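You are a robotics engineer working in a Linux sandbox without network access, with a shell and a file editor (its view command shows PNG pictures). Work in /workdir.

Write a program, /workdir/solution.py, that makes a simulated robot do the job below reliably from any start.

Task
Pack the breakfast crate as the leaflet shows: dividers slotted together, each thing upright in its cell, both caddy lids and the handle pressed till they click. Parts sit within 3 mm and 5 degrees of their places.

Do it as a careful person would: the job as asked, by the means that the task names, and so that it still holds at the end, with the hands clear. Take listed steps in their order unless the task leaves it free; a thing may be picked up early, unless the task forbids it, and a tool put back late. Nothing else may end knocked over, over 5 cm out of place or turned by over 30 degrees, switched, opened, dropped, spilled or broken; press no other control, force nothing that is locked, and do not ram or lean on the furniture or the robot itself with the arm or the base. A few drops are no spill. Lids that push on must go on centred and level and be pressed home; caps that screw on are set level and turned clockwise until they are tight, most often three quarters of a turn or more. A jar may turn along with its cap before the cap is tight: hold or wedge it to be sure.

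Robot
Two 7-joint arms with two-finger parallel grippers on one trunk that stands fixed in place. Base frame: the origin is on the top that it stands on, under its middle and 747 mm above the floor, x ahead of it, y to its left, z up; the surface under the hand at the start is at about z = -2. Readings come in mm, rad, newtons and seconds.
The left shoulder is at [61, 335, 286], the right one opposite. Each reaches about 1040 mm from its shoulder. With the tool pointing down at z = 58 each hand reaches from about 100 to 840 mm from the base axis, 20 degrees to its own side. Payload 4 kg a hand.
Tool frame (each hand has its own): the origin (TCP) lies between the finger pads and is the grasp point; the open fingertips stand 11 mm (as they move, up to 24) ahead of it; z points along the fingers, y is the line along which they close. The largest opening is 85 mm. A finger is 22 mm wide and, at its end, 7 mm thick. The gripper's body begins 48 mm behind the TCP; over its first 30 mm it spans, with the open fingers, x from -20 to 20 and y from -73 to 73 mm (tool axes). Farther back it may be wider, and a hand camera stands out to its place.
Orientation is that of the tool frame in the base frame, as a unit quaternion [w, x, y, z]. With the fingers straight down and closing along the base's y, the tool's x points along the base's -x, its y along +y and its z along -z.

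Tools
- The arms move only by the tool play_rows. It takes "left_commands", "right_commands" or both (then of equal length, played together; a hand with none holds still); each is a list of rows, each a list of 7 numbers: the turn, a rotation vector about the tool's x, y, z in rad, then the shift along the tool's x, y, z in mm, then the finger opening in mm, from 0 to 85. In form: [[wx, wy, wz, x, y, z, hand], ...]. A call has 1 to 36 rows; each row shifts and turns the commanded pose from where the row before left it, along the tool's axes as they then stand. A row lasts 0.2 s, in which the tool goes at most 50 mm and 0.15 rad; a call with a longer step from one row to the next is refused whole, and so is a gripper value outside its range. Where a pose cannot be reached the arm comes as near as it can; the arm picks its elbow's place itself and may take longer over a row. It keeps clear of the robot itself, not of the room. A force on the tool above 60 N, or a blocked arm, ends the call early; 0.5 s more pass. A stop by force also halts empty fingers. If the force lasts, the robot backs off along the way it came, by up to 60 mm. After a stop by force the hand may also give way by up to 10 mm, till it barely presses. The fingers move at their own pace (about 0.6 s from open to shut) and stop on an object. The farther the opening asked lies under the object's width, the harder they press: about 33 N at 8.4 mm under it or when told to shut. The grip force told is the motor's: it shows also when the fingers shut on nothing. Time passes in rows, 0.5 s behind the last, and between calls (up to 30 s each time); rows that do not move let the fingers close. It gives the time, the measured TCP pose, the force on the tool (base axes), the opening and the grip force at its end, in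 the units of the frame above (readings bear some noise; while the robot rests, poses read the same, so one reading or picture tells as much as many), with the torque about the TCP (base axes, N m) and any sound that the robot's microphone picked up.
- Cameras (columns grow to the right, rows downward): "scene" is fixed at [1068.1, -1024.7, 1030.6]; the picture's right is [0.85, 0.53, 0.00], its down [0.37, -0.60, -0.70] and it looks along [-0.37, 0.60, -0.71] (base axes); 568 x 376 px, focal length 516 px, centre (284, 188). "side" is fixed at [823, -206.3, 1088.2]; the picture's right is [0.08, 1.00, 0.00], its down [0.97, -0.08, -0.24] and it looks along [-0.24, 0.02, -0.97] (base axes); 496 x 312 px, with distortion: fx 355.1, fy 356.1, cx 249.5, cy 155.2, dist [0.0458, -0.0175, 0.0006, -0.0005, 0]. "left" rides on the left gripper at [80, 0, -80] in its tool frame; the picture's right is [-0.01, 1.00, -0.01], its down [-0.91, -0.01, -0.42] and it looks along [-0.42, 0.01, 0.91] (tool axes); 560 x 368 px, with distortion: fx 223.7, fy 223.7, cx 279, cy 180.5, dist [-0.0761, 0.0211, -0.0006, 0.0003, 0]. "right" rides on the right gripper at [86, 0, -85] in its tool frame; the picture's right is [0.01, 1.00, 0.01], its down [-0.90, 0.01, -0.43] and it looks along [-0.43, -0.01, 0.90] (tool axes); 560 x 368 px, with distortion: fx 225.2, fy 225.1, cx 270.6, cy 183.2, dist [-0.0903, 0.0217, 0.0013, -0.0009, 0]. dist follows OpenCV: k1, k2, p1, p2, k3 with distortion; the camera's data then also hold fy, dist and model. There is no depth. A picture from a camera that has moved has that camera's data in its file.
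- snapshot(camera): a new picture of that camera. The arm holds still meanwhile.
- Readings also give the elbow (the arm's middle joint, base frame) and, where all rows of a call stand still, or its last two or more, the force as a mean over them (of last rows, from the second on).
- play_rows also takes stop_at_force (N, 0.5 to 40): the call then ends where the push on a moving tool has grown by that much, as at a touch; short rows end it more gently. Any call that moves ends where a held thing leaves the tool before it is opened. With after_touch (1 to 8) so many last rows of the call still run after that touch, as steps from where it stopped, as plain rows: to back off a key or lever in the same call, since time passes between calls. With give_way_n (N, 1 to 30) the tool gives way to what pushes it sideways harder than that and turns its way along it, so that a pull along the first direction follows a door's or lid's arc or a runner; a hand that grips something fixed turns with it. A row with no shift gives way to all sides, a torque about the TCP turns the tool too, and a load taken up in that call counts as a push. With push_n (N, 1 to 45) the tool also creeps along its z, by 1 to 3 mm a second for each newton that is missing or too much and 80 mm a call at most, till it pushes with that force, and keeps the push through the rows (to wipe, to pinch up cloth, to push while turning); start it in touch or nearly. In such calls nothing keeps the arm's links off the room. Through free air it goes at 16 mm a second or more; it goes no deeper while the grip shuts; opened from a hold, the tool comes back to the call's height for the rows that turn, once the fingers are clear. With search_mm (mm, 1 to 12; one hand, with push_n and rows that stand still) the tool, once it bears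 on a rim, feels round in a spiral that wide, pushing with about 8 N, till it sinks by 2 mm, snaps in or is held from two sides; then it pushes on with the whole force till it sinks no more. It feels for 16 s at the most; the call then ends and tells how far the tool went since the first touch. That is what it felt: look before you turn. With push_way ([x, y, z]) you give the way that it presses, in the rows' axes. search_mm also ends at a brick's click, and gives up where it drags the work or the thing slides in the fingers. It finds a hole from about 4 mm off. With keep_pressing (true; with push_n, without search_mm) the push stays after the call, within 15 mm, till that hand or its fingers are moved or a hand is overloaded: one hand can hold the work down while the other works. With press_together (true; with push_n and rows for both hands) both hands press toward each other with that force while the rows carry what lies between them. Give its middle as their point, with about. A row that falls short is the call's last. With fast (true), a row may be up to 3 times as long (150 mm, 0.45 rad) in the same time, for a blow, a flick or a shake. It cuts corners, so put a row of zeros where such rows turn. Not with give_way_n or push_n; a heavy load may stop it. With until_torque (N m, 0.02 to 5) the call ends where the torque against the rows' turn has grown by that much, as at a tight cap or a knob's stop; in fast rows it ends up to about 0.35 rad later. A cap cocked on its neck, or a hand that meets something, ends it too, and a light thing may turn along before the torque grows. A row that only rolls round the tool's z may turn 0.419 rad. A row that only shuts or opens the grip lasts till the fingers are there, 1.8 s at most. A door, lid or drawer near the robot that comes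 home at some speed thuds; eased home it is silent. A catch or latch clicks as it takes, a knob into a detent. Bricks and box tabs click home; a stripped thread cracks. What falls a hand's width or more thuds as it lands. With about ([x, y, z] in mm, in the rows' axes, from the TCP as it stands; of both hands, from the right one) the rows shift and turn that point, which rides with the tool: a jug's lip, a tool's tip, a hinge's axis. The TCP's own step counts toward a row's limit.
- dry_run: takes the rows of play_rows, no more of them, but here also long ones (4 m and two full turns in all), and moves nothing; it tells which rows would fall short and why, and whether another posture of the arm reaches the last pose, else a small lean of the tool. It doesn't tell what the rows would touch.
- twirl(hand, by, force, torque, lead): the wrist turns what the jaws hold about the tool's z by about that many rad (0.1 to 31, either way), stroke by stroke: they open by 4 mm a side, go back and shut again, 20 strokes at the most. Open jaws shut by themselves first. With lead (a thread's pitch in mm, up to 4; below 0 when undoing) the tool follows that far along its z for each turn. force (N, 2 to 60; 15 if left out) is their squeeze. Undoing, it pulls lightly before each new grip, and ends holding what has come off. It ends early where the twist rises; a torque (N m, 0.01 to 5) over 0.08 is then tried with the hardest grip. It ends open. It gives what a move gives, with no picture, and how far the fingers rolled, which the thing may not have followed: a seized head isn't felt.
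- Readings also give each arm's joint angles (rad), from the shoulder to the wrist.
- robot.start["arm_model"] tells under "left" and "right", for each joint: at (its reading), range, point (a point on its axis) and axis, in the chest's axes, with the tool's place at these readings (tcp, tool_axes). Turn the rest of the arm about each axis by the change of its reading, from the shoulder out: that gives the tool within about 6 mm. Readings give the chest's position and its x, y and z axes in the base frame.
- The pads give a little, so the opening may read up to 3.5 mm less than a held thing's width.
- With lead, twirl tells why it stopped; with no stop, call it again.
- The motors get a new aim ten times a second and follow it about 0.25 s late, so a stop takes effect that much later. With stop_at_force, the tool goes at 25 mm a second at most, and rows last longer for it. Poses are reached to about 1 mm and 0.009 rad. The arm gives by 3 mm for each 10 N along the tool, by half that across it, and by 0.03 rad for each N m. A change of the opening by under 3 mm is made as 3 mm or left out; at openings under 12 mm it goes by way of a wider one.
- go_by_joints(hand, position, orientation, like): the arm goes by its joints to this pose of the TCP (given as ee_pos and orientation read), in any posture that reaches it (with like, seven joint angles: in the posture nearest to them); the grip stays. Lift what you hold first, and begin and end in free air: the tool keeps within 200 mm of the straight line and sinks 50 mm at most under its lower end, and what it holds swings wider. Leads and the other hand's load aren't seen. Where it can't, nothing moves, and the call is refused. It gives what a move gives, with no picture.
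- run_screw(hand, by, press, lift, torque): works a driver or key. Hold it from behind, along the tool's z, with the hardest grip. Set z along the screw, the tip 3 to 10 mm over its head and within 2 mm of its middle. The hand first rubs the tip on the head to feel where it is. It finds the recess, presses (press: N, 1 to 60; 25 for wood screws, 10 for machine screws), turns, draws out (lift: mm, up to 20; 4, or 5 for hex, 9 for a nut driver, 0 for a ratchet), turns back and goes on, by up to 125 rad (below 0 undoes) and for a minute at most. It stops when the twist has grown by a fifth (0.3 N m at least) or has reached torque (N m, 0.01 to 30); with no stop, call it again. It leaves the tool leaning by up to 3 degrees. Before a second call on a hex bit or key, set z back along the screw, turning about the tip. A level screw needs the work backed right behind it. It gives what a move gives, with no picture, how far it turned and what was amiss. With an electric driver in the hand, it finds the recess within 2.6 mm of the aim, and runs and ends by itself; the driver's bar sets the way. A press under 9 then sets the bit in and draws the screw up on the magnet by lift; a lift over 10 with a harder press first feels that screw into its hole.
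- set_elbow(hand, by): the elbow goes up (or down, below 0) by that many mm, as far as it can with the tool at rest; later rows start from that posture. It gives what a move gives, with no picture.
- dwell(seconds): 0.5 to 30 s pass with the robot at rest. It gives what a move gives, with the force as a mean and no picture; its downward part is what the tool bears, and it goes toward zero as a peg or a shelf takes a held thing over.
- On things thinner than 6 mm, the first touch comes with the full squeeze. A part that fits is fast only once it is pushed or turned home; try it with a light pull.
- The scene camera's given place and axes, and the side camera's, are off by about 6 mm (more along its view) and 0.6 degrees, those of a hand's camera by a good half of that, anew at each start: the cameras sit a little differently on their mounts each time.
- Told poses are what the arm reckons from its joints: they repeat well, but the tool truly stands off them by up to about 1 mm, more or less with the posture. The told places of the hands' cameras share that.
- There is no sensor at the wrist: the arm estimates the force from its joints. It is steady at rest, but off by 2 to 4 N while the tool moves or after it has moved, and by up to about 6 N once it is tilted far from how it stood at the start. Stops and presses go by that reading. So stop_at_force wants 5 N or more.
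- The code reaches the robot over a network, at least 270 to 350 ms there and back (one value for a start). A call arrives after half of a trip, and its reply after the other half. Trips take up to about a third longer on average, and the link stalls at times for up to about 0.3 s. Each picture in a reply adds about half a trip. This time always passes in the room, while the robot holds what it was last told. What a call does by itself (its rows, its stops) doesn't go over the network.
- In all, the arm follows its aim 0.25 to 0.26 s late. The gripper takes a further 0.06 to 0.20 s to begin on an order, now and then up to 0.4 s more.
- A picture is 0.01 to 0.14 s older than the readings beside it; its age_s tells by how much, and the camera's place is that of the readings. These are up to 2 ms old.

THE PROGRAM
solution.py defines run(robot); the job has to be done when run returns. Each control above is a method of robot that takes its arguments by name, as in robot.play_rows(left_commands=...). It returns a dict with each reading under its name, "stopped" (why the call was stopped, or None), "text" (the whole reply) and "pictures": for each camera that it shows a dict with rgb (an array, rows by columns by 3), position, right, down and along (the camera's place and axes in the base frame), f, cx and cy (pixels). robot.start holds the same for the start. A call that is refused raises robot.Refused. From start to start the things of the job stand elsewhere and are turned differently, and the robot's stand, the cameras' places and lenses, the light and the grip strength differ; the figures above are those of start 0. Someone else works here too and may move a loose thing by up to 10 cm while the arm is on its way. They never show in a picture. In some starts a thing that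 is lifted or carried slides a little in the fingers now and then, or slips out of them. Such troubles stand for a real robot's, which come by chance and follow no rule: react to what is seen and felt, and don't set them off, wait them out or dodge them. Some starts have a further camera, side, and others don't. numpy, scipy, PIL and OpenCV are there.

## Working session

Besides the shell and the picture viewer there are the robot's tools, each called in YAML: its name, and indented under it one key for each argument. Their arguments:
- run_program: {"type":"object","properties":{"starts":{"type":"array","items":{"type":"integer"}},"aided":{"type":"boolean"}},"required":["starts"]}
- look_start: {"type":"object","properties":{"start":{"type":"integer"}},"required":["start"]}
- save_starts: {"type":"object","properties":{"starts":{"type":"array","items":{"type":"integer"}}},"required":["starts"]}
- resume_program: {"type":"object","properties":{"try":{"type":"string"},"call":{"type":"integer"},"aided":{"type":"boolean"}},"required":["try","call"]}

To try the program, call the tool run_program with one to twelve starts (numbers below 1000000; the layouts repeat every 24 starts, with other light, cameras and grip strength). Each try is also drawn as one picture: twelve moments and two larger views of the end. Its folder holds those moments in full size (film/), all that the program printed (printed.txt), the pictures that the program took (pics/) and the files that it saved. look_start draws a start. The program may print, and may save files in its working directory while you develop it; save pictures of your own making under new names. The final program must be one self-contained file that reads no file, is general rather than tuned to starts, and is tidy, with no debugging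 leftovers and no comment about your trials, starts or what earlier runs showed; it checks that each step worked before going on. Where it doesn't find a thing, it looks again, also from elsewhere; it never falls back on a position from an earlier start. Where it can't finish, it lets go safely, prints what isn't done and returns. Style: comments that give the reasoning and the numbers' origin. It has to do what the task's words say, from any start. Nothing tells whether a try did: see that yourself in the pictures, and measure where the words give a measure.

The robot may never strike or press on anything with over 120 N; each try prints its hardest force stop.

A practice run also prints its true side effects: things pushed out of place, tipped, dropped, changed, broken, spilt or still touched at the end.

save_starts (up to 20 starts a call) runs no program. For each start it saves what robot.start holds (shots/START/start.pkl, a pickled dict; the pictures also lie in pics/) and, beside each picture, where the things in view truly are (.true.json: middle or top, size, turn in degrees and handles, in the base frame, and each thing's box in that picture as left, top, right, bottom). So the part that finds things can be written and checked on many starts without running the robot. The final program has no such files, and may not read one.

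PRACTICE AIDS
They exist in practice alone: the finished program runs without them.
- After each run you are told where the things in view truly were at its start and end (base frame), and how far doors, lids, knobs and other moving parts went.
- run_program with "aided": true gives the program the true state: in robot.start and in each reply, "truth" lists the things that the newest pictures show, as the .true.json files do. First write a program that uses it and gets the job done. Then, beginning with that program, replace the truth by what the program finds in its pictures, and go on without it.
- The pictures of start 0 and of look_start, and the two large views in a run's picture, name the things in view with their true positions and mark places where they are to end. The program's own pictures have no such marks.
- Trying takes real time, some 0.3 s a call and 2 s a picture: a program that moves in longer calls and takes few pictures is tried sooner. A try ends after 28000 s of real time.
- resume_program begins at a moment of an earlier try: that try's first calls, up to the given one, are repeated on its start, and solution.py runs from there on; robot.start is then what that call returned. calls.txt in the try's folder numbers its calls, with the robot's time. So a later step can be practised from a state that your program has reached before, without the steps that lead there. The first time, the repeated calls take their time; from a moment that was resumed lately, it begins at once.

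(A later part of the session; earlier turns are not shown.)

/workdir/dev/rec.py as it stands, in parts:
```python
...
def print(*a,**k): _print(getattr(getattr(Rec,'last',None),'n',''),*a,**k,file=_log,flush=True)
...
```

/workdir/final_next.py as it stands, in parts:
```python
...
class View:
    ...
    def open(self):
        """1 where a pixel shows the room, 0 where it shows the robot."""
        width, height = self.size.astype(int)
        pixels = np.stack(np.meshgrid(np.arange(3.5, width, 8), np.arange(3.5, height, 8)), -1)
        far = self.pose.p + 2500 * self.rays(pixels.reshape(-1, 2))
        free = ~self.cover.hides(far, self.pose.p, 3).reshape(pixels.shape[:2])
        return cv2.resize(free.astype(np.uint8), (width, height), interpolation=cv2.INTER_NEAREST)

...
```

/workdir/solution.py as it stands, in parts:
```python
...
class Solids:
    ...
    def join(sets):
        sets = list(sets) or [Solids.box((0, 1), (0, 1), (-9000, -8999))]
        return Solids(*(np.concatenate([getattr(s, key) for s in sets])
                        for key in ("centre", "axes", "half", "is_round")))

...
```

```bash
cd /workdir && sed -n 1,60p solution.py && grep -n -i "start\b\|starts\|trial\|earlier\|runs\b\|tried\b\|truth\|debug" solution.py | grep -v "tried\[\|in tried\|tried = \|tried.append\|len(tried)" | cut -c1-160
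```

```text
"""Packs the breakfast crate as its leaflet shows.

Both hands first look over the table. Their cameras are calibrated on the crate and on their own fingers, and every
part is found by fitting its known shape to the edges in the pictures; things of one shape are told apart by colour.

Then the parts go in by the leaflet's steps. Each is looked at again before it is gripped, measured in the fingers
over its place, set in by touch while the other hand watches, and measured where it sits. What lies on its side goes
from one hand to the other, which stands it up. The lids and the handle are pressed until the click is heard.
What slips out of the fingers, or has been moved, is looked for and fetched again.
"""

import functools
import heapq
import itertools

import cv2
import numpy as np
from scipy import ndimage
from scipy.optimize import linear_sum_assignment
from scipy.spatial.transform import Rotation

# ----------------------------------------------------------------------------------------------
# Geometry. Lengths are in mm, angles in rad, everything in the robot's base frame unless said.
# ----------------------------------------------------------------------------------------------

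DEG = np.pi / 180
EX, EY, UP = np.eye(3)


def vec(*values):
    return np.array(values, float)


def norm(v):
    v = np.asarray(v)
    return np.sqrt(v @ v if v.ndim == 1 else (v * v).sum(-1))


def unit(v):
    return v / (norm(v)[..., None] + 1e-12)


def cross(a, b):
    (ax, ay, az), (bx, by, bz) = a.T, b.T
    return np.array([ay * bz - az * by, az * bx - ax * bz, ax * by - ay * bx]).T


def rot(rotvec):
    return cv2.Rodrigues(np.asarray(rotvec, float))[0]


def rotvec(R):
    return Rotation.from_matrix(R).as_rotvec()


def wrap(angle):
    return (angle + np.pi) % (2 * np.pi) - np.pi


def heading(v):
206:        start = self._local(points)
207:        way = self._local(eye[None]) - start
210:        middle, spread = -start / way, half / np.abs(way)
213:        nearest = -(start[0, r] * way[0, r] + start[1, r] * way[1, r]) / run
214:        inside = half[0, r] ** 2 - (start[0, r] * way[1, r] - start[1, r] * way[0, r]) ** 2 / run
498:    """For points (tries by outline points): how well an edge runs along the tangents there, -1 to 1."""
576:    """Points along straight pieces, each given as (start, end, further numbers): point, direction, numbers."""
587:    """Solids and what outlines them: `lines` that always show (start, end and maybe the lighter side),
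588:    `corners` that count only against the background (start, end, the two faces' normals), and `cones`
589:    (start, end, their radii)."""
830:    score, crate = max(tried, key=lambda pair: pair[0], default=(0, None))
835:    """The crate's true size and height. Its two rim edges are easily mixed up, so several guesses are tried."""
1169:    """The best fit from some guesses. Glare may hide part of a long bar, so each length is tried from either end."""
1297:def glide(hand, start, end, pace, swing=0.14):
1298:    """Poses from start (left out) to end on a straight line, at most `pace` mm and `swing` rad apart."""
1299:    distance, angle = start.gap(end)
1302:        return [start.toward(end, (k + 1) / count) for k in range(count)]
1303:    first, last = wound_yaw(hand, start), wound_yaw(hand, end)
1304:    leans = [rotvec(turn_onto(-UP, pose.z)) for pose in (start, end)]
1308:                      start.p + t * (end.p - start.p)) for t in np.linspace(0, 1, count + 1)]
1449:        start, poses = self.pose, []
1452:            for pose in glide(self.hand, start, tool(*corner), 0.5):
1454:            start = tool(*corner)
1455:        self.play(poses + [start], stop_at_force=12)
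1477:        start, cargo = self.pose, self.cargo
1480:        aloft = Solids.join([known, self.cell.layer(BOTTLE.height - 6)]) if norm((goal.p - start.p)[:2]) > 30 else known
1487:        tight = [min(clearance([pose], self.opening, known, cargo) - 1, 4) for pose in (start, goal)]
1488:        if clear([start, goal], aloft, 18) or alike(start, goal) and clear([start, goal], known, min(tight)):
1490:        low = min(start.p[2], goal.p[2])
1492:            over = [raised(self.hand, pose, height) for pose in (start, goal)]
1497:            if clear(over, aloft, 18) and clear([start, over[0]], known, tight[0]) \
1499:                yield [b for a, b in chain([start, *over, goal]) if max(a.gap(b)) > 1e-3]
1598:        self.robot, self.readings = robot, robot.start
1599:        self.mounts = {name: Mount() for name in robot.start["pictures"]}
1601:                            for name, picture in robot.start["pictures"].items()}
1784:    """What must be done before a part: the dividers of earlier steps, a lid's caddy, and for the handle all else."""
1785:    earlier = itertools.chain(*itertools.takewhile(lambda step: name not in step, STEPS))
1786:    return {other for other in earlier if "divider" in other or name in (other + " lid", "handle")}
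```

```bash
cd /workdir/dev && python acc.py 043 <<'E' | head -13
191: 477 68 419 57 447 63 458 5 438 121 406 -35 396 23 385 80 375 140 465 -24 453 34 443 91 431 151 523 -14 511 44 501 103
192: 456 -120 516 -130 496 -65 475 -184 485 -124 410 -203 422 -143 433 -86 442 -26 471 -212 481 -155 490 -95 501 -35 530 -223 540 -164 551 -106
193: 550 -21 490 -25 516 36 525 -82 520 -23 469 -117 464 -57 459 2 454 61 528 -111 523 -52 519 6 513 66 587 -106 582 -48 578 12
194: 479 -39 537 -51 508 -45 520 13 496 -102 432 -119 445 -62 457 -3 470 54 490 -131 503 -73 515 -16 527 40 548 -142 560 -86 572 -29
195: 467 111 527 125 496 118 483 178 510 58 457 14 444 73 429 134 417 193 517 29 503 88 490 147 477 207 577 42 564 101 549 161
196: 473 106 535 113 497 171 510 48 504 109 453 13 447 74 440 134 435 195 515 19 507 79 502 140 494 200 575 26 568 86 563 146
197: 506 97 551 58 529 77 567 123 490 33 426 49 465 94 505 138 542 183 470 10 510 55 548 99 587 144 515 -29 554 16 593 60
198: 517 80 460 66 488 73 474 130 503 16 454 -28 440 29 425 87 410 144 512 -13 496 46 482 101 467 159 568 2 553 59 539 116
199: 496 -24 556 -34 515 -89 536 31 525 -30 451 -108 462 -49 472 10 483 70 510 -119 521 -60 532 1 541 60 570 -129 579 -70 591 -10
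200: 507 36 564 40 539 -21 531 95 536 38 483 -52 480 6 476 63 472 122 542 -49 538 9 534 67 531 124 599 -46 596 13 592 70
201: 442 -17 501 -24 478 40 464 -80 471 -20 402 -102 409 -42 416 17 423 76 461 -109 468 -50 475 9 482 70 520 -116 527 -57 535 2
202: 448 136 508 144 470 200 487 80 478 140 432 42 422 101 413 161 406 221 492 49 482 109 473 170 465 229 551 59 542 119 534 178
E
cd /workdir && cat > dev/endpics2.py <<'E'
import sys,glob,re
from PIL import Image, ImageDraw
runs=sorted(glob.glob(f'/workdir/runs/{sys.argv[1]}_start*'))[int(sys.argv[2]):int(sys.argv[3])]
W,H=384,320
out=Image.new('RGB',(W*4,H*((len(runs)+1)//2)))
for r,run in enumerate(runs):
    pics=sorted(glob.glob(run+'/pics/*.png'),key=lambda p:int(re.findall(r'(\d+)_\w+\.png',p)[0]))
    for c,p in enumerate((pics[-3],pics[-1])):
        im=Image.open(p).convert('RGB').crop((280-168,184-165,280+168,184+115)).resize((W,H),Image.LANCZOS)
        ImageDraw.Draw(im).text((4,4),run.split('/')[-1],fill='white')
        out.paste(im,((c+2*(r%2))*W,r//2*H))
out.save(f'/workdir/v/end{sys.argv[2]}.png')
E
python dev/endpics2.py 043 0 6; python dev/endpics2.py 043 6 12
```

```text
191 max 1.7 div 1.0 
192 max 1.8 div 0.9 
193 max 1.4 div 0.8 
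194 max 1.6 div 0.5 
195 max 1.5 div 0.6 
196 max 1.8 div 1.1 
197 max 1.7 div 1.0 
198 max 1.6 div 0.4 
199 max 1.3 div 1.0 
200 max 1.4 div 1.0 
201 max 1.2 div 0.9 
202 max 1.4 div 0.6 
rms 0.97
```

View /workdir/v/end0.png

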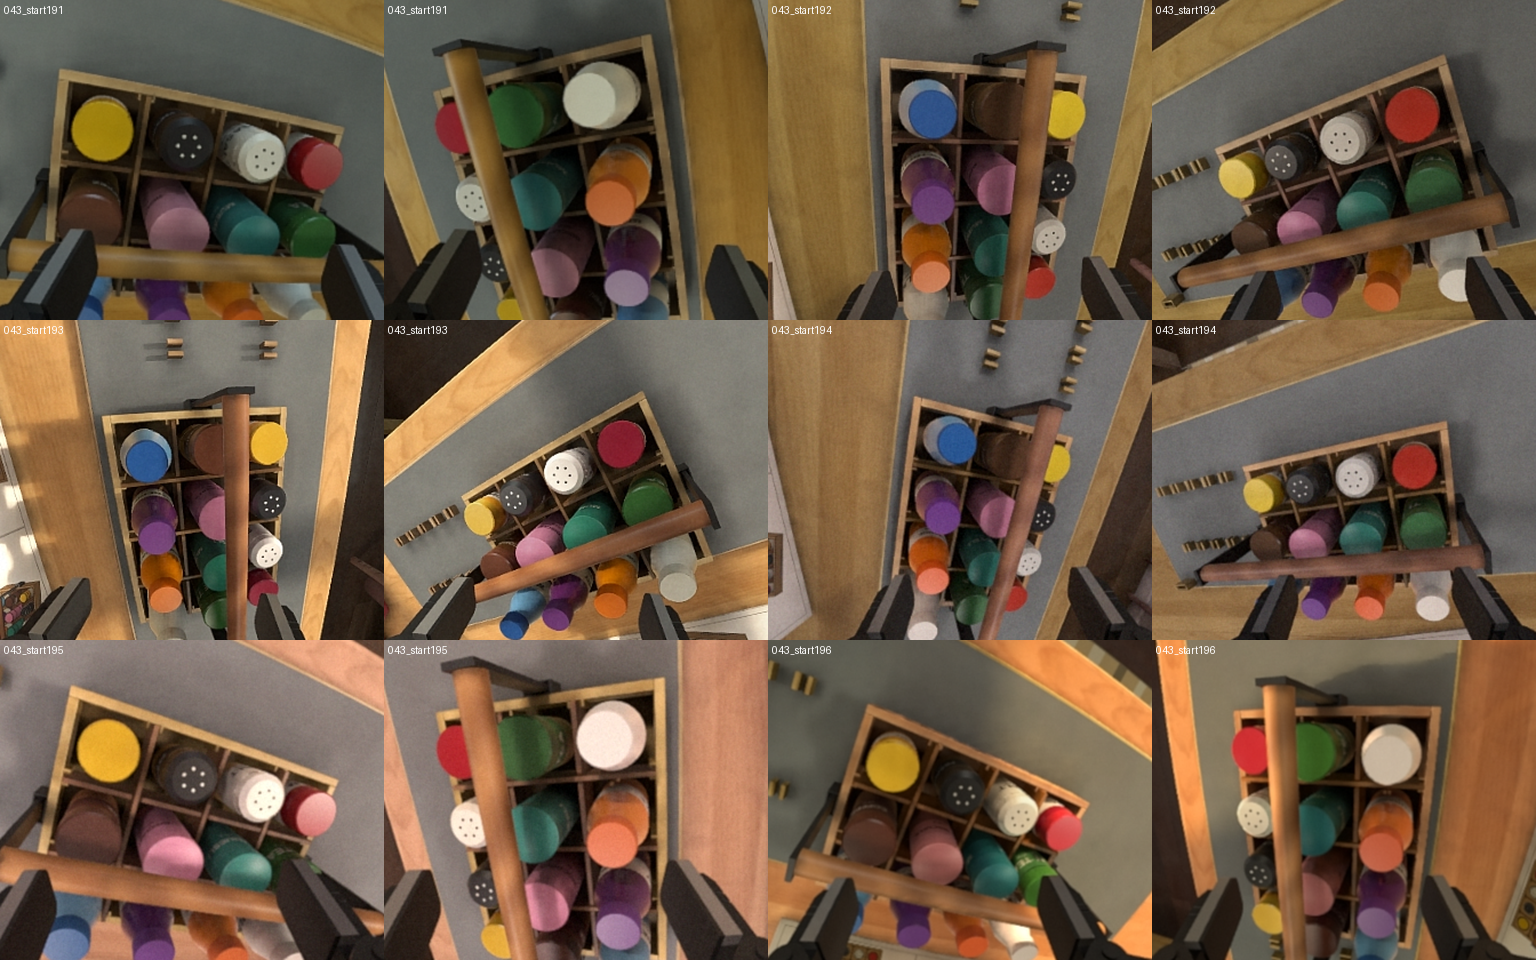

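View /workdir/v/end6.png

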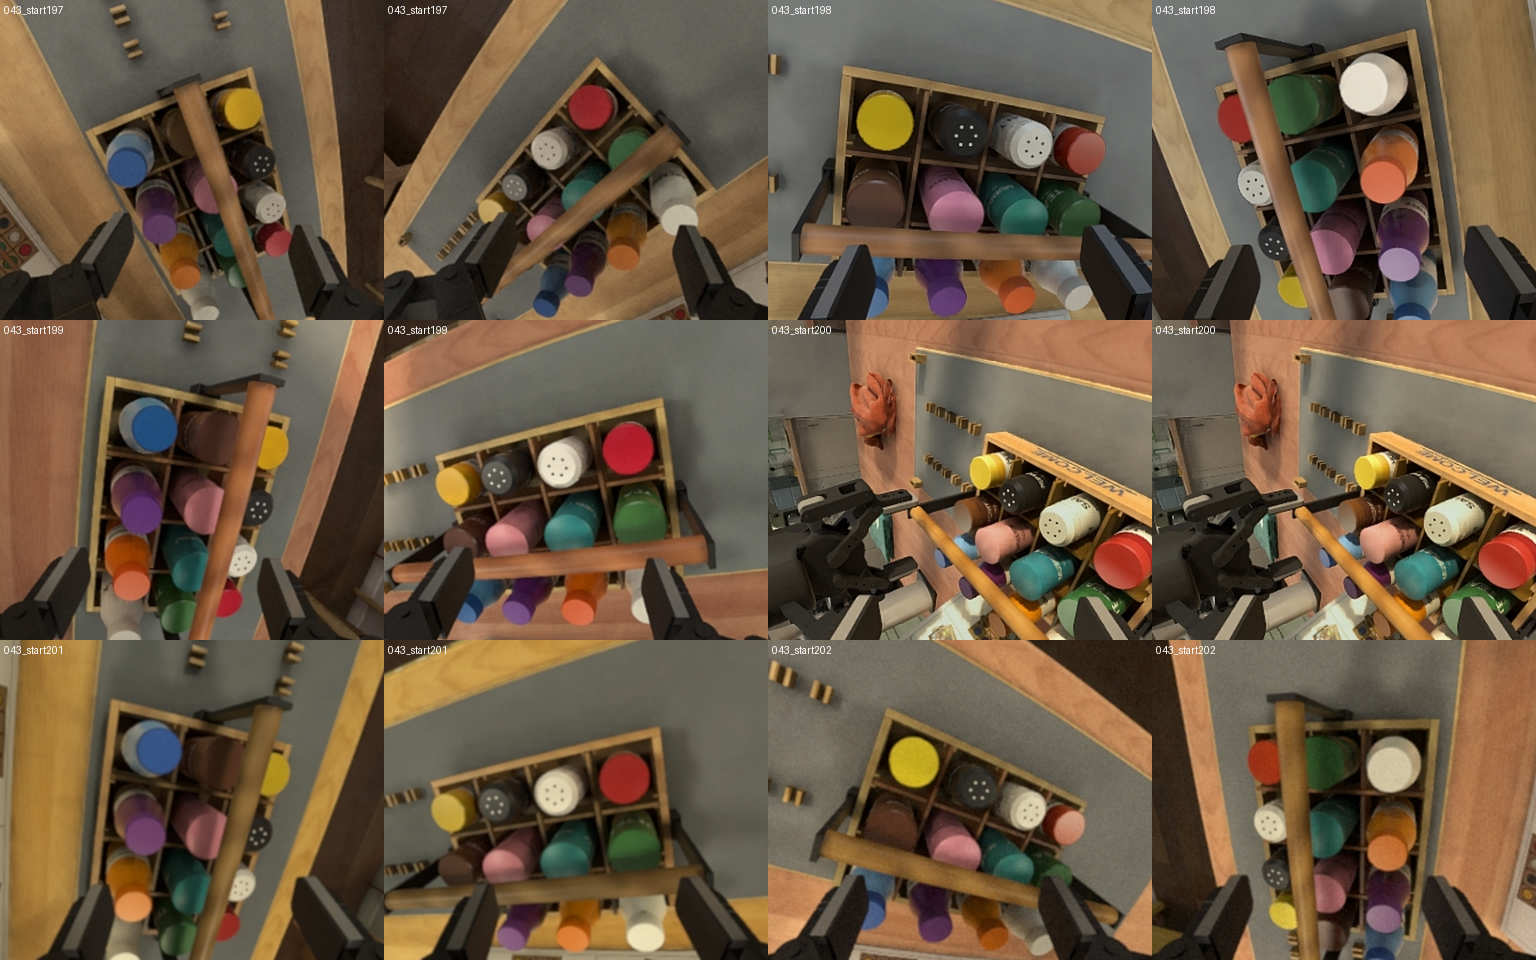

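```bash
cd /workdir && cmp solution.py final_042.py && cmp solution.py runs/043_start202/solution.py && echo same && python - <<'E'
import tokenize,glob
from PIL import Image
out=[]
for t in tokenize.generate_tokens(open('solution.py').readline):
    if t.start[0]<1765 and t.start[0]>10 and (t.type==tokenize.COMMENT and '-----' not in t.string or t.type==tokenize.STRING and t.string.startswith('"""')):
        out.append(' '.join(t.string.strip('"#').split()))
print('\n'.join(out))
f=sorted(glob.glob('runs/043_start200/film/*'))[-1]
im=Image.open(f); im.resize((im.width*2,im.height*2),Image.LANCZOS).save('v/a.png')
E
```

```text
same
Geometry. Lengths are in mm, angles in rad, everything in the robot's base frame unless said.
The smallest rotation that takes the direction a onto b.
Indices of the best points, no two of them closer than `spacing`.
A rigid placement: axes R (as columns) and origin p.
Distance and angle to another pose.
A set of boxes and cylinders; it tells distances and what is hidden behind it.
Points all over the solids' surfaces.
The points in each solid's axes: three arrays, solids by points.
Signed distances, solids by points.
For each point: does its line of sight from the eye cross a solid (grown by so much)?
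The hand's shape, in the tool frame. Finger and palm are from the robot's description; linkage,
camera and wrist were measured in pictures that one hand took of the other.
How far the fingertips stand ahead of the TCP: they swing on 57.5 mm links, 11 (open) to 24 mm.
The arm as shoulder, elbow and wrist; lengths and joint ranges are those of the robot's arm model.
on the table, half way between the nearest and the farthest that the hands reach
the radius of the patches into which the hand's surface is sorted
Points on the hand, and how far each is to stay off things: the farther from the tips, the more. For speed they are sorted into patches: also given are the patches' middles, and each point's patch.
The least room that the hand, and points that it carries, have at these poses; 40 mm at the most.
Pictures, and the fitting of a known shape to the edges in them
a slope of the tones (per pixel) that is surely an edge: five times the grain
Brightness and two colour differences, on a log scale so that shade changes them little.
The offset of 25 grey levels keeps the grain of dark parts small. Colour counts about twice as
much as brightness, since shadows and wood grain have next to none.
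Edges as strength (0 to 1) times cosine and sine of twice their normal's angle from the first axis.
How a camera truly sits against its told place: a small pose in the camera's own axes.
One picture with its camera. `cover` holds those parts of the robot that may be in the way.
but for its own housing
1 where a pixel shows the room, 0 where it shows the robot.
Pixels of the points, and whether they lie in the picture.
The picture at a table of pixels. OpenCV takes tables of 1 to 32767 rows.
The edges that one view shows within `reach` mm of the outline of a body.
pixels across the edge for each mm moved
An edge lies where the plain grey levels are steepest; the log scale would pull it to the dark side.
What changes along the outline as well is texture or another thing's edge, not this one's.
Least squares in which offsets far beyond `width` pixels lose their say.
Moves a body onto its edges. `free`: shifts x y z, turns R P Y about these axes, s for size. The axes are those of `frame`, or the base's at the body's middle.
The share of a body's visible outline that lies on an edge, and how many points were visible.
How many more points of a body's outline lie on edges than the share that does so by chance.
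For points (tries by outline points): how well an edge runs along the tangents there, -1 to 1.
Tries a body at all shifts within `reach` along the three axes and leaves it at the best.
The mean of one hand's pictures, in its tool frame: the open fingers stay sharp, the room blurs. The camera's mount is shifted so that the pads lie where they are known to be.
Fits the crate and the cameras' mounts together. The fingers tell where a camera sits. An error in its aim turns with the wrist while the crate stays, so pictures from several turns of the wrist tell that. The priors are the told 3.5 mm and 0.35 degrees, taken three times as firmly because neighbouring edge points err together.
The parts of the kit. Their measures were read off close pictures; the whole kit comes a few
percent larger or smaller, and that one factor is measured on the crate.
Points along straight pieces, each given as (start, end, further numbers): point, direction, numbers.
Solids and what outlines them: `lines` that always show (start, end and maybe the lighter side), `corners` that count only against the background (start, end, the two faces' normals), and `cones` (start, end, their radii).
Points, tangents and lighter sides of the edges, and of the cones where the sight grazes them.
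A shape at a place. Its origin is the middle of its underside, its z is up when it stands.
A round thing, from its profile of (radius, height). `plain` are heights that show its own colour, `lettering` is the height of its printed name.
of a closed lid's lower rim, over its caddy's foot
The crate's frame: x points to its front, away from the leaflet, y to the side where the dividers wait.
Fixed on the board: two rows of blocks that hold the dividers on edge, and two sockets for the handle.
A board on edge, along its x. Its slots open at the height `slot_z`.
A round bar along x on two flat legs.
A card that leans back at 60 degrees from its lower edge, with its prop behind it.
Finding things without a first guess
Edges in a plane of grid points, as a mean over the views: strength times e^(2i direction). Edges that truly lie in the plane fall on the same cells in every view; others are smeared out.
Indices of the highest local maxima.
The field in axes turned by `angle` about the grid's middle: above 0 for edges across the new x.
The crate, by the rectangle of its rim, anywhere in the arms' reach. None if it isn't seen.
The crate's true size and height. Its two rim edges are easily mixed up, so several guesses are tried.
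The height of the board, or beside it of the table, under the points.
The level way from the board's edge out to each point; zero over the board.
How well edges run along the strokes at these pixels, 0 to 1.
The mean of votes_in(view, which centres) over those views that show each centre.
far views tell less
How well each circle shows.
How well both flanks of each 40 mm length of cylinder show.
Those of the points that lie over the table, put down onto it or the board.
what has dropped there stands in a cell or on the dividers
a lid that is partly on the board slopes from its edge down to the table
Poses somewhere along the axes of things that lie, or lean on the leaflet.
Poses somewhere along the axes of things that have dropped into or onto the crate, at any slant.
it rests on something
The leaflet stands on the table behind the board; it is looked for at all turns up to 24 degrees.
Points on the side of a round thing that faces the eye: heights by angles.
Points at which a part shows its own colour to the eye.
A part's tones against the leaflet's white; None if none of its plain parts is in sight.
a divider's face is lighter when it looks up
Takes a camera's colour cast and brightness from the leaflet's paper.
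The round things: shape, and tones in white light (brightness, red against green, yellow against blue).
How far tones lie from a thing's own, in units of their usual spread. Sheen halves or doubles a colour's strength but leaves its hue, so strong colours count by hue alone.
How surely the pictures show this part here: 0.6 to 0.9 where it is, mostly below 0.4 elsewhere.
a shiny flank may mirror the table, so a clear outline outweighs any colour
How much print there is at a height of a round thing: brightness that changes along its axis.
The nearest of the views that show a point.
A shape laid along the guessed axis, at the place and with the end up that suit the pictures best.
their ends look alike
Whether b reaches into the core of the round thing a: half as wide, and 6 mm short of either end.
Those of the named round things that are within reach of a point; `known` bodies are in the way. The crate's many edges can mimic a thing, so only what has been `carried` is looked for there.
at the board's edge: on it or beside it
Things of one shape differ only in colour: their names are shared out so that the colours suit best in all.
Strips, by the edges on both sides: (half length, pose of the strip's middle), the best first. In each third of its length either edge lies at one of the heights. So a strip may climb along its length, and one as wide as a divider's face may slope sideways.
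Where the edges are missing a longer strip loses, where they go on it gains.
The best fit from some guesses. Glare may hide part of a long bar, so each length is tried from either end.
The first few of the bars whose spines keep a gap from the known bodies and from each other.
Dividers on edge, or handles on their legs, that may be near a point.
How much the places of a divider's slots differ from the wood beside them.
Dividers or handles that may lie or lean near a point. Edges close to known bodies are theirs and don't count.
its bar is the strip; the legs may point any way
One that seems nearly flat on the ground is flat; the rest is the fit's error.
true slots give 0.4 to 2, plain wood up to 0.15
Among so many guesses, a few odd edges fit well by chance; a true bar shows 100 points' evidence or more.
Dividers, or the handle, near a point: one for each of `shapes` at the most.
Moving an arm
A tool that points down with its x (the camera's side) at this heading, then leans onto `way`.
The arm with its elbow up: elbow, wrist, bend of the wrist and roll of the last joint.
How near a pose takes the arm to an end of its range: 0 is at ease, 1 is at the end.
The tool's yaw, counted so that going from one value to another never passes the wrist's stop.
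Poses from start (left out) to end on a straight line, at most `pace` mm and `swing` rad apart.
A pose lifted to a height, and drawn in toward the shoulder as far as that would overstretch the arm.
The room between some solids and the forearm, whose radius is 55 mm.
Yields (merit, option) from the best down. The costly deduction is worked out only where it matters.
Two tool poses of which one won't do where the other didn't.
A step did not work as planned.
the body in the fingers, and its pose in the tool frame
fingers that come closer than this have lost their load
A part may slide onto a neck that is 5 mm narrower; the thinnest part is 4 mm thick.
Poses a row apart. The arm lags its aim, so it rests for a row at each corner so as not to cut it.
Plays poses, a row each and 36 to a call. Returns why it was stopped, if it was.
Goes in level circles of four rows. Their 2 mm exceed the parts' play and the arm's give together, so the loose crate is shaken into line; else a divider rubs at one end, cocks and jams like a drawer.
A short way in free air, unless the tool is there to within the arm's own scatter.
Goes slowly and stops at a touch: 9 N, twice the force's error. Returns whether there was one.
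Lowers to the pose and a little further, till the tool bears on something and stays behind its aim.
Takes a divider past the crate's rim and down its grooves, to 3 mm over its seat. It has only 0.6 mm of play at each end, less than the cameras tell. So one end dips in well inside its wall and works its way up to it; then the other end is sure to be clear of the rim. A groove's mouth is 5 mm wide, so the divider sways only a little while an end enters, and is wiggled in full once both are in.
Rubs in a small circle round a pose's plumb line, 2 mm (4 N) into the touch, to find a slot.
Clear ways to a pose, the lowest first: straight, over the top, or in a bow round the shoulder.
Things may have been moved unseen, so a longer way stays above the tallest of them everywhere.
Goes through free air to a pose from which the poses `then` are in reach too. Returns whether it could.
The last joint begins near one of its stops, and `posture` can't tell which. Rolls it half way back.
The elbow drifts round as the arm works; this brings it back on top. Returns whether it did.
Out to the arm's own side, high above everything. Returns whether it went.
Like travel, but the other arm makes way where it has to.
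The tool's pose that puts its camera at `eye`, aimed at `target`, the tool's x about at `yaw`.
Takes the open hand to the best of some (merit, pose) that it reaches with ease. Returns whether it could.
Takes the camera to that viewpoint or near it.
The robot, and what it knows of the table.
the crate as it stood at first, which gives the board's frame
the parts whose places are known, by name
where the parts were last that have yet to be looked for
the names of the parts that have been in a hand
the names of the parts in the crate
the name of the part that is being worked on
the names of those at which a click was heard
What may hide a thing from a camera.
All the space up to a height over the board.
What a hand may run into. Before the first look round, that is all up to the handle's height.
The slightest touch topples the handle where it stands loose, so it gets a wider berth.
Grasps
A tool pose in a body's frame, with the width held, the opening on the way in, and a merit (0 at best).
how much deeper it is aimed, so that the closing tips are sure to sweep the table
Grasps from above, with which a thing can go into its place. The hand may lean in the plane of its pads, which leaves the thing upright: 12 degrees add 64 mm to its reach.
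place along the part, depth, opening, merit
A deep grip near the middle holds best; between close neighbours a narrow, shallow one has to do.
As deep as leaves the fingertips above the dividers, and for a lid above the table.
Grasps across a round thing that leave its top 40 mm free for the other hand.
Grasps toward one end of a fallen divider or handle, which leave its middle free for the other hand.
Each kind: the roll round the part's length, the width held, and the tips' way past the axle.
The room that the fingers have on their way in to a grasp and as they close.
What a lack of room takes off a grasp's merit. Places are known to about 1 mm, so below that it is steep.
What an awkward posture takes off a merit.
Turns of a body at which two hands, with these poses in its frame, come from either side and from above.
The job
```

View /workdir/v/a.png

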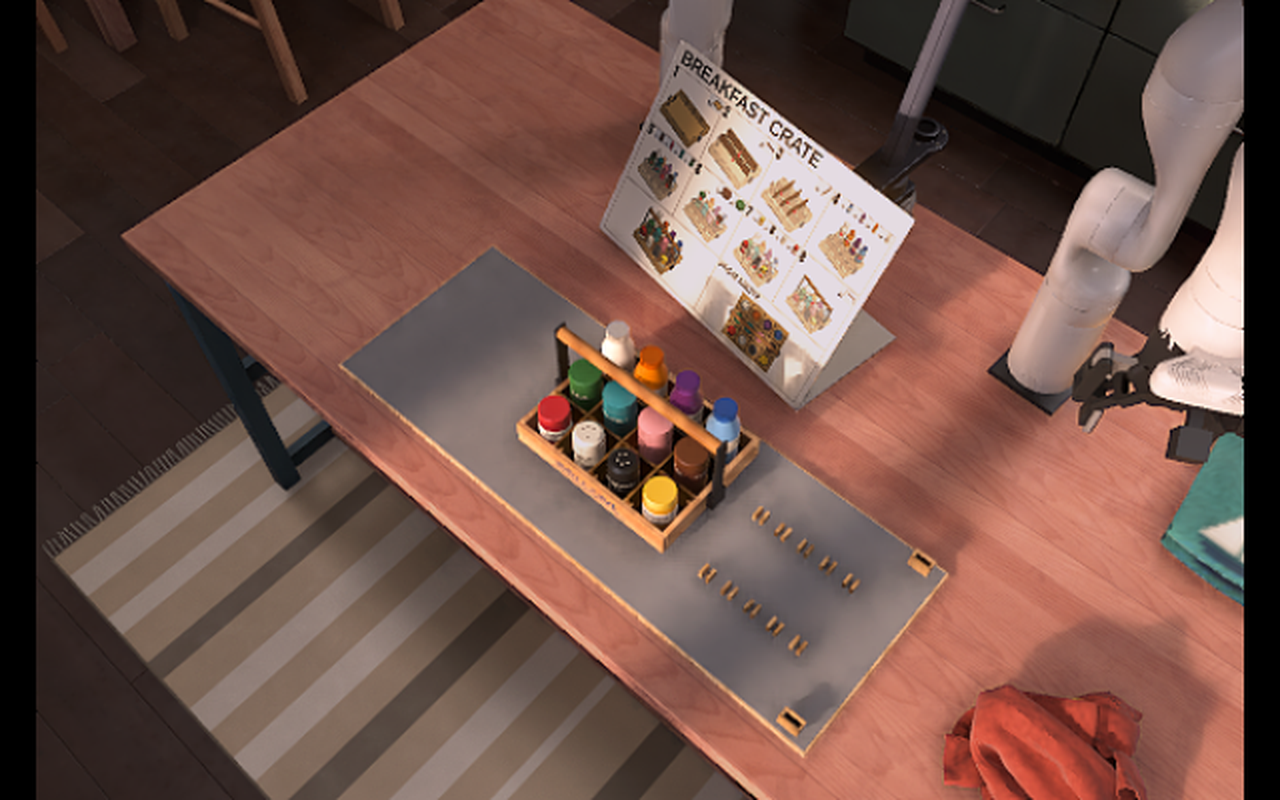

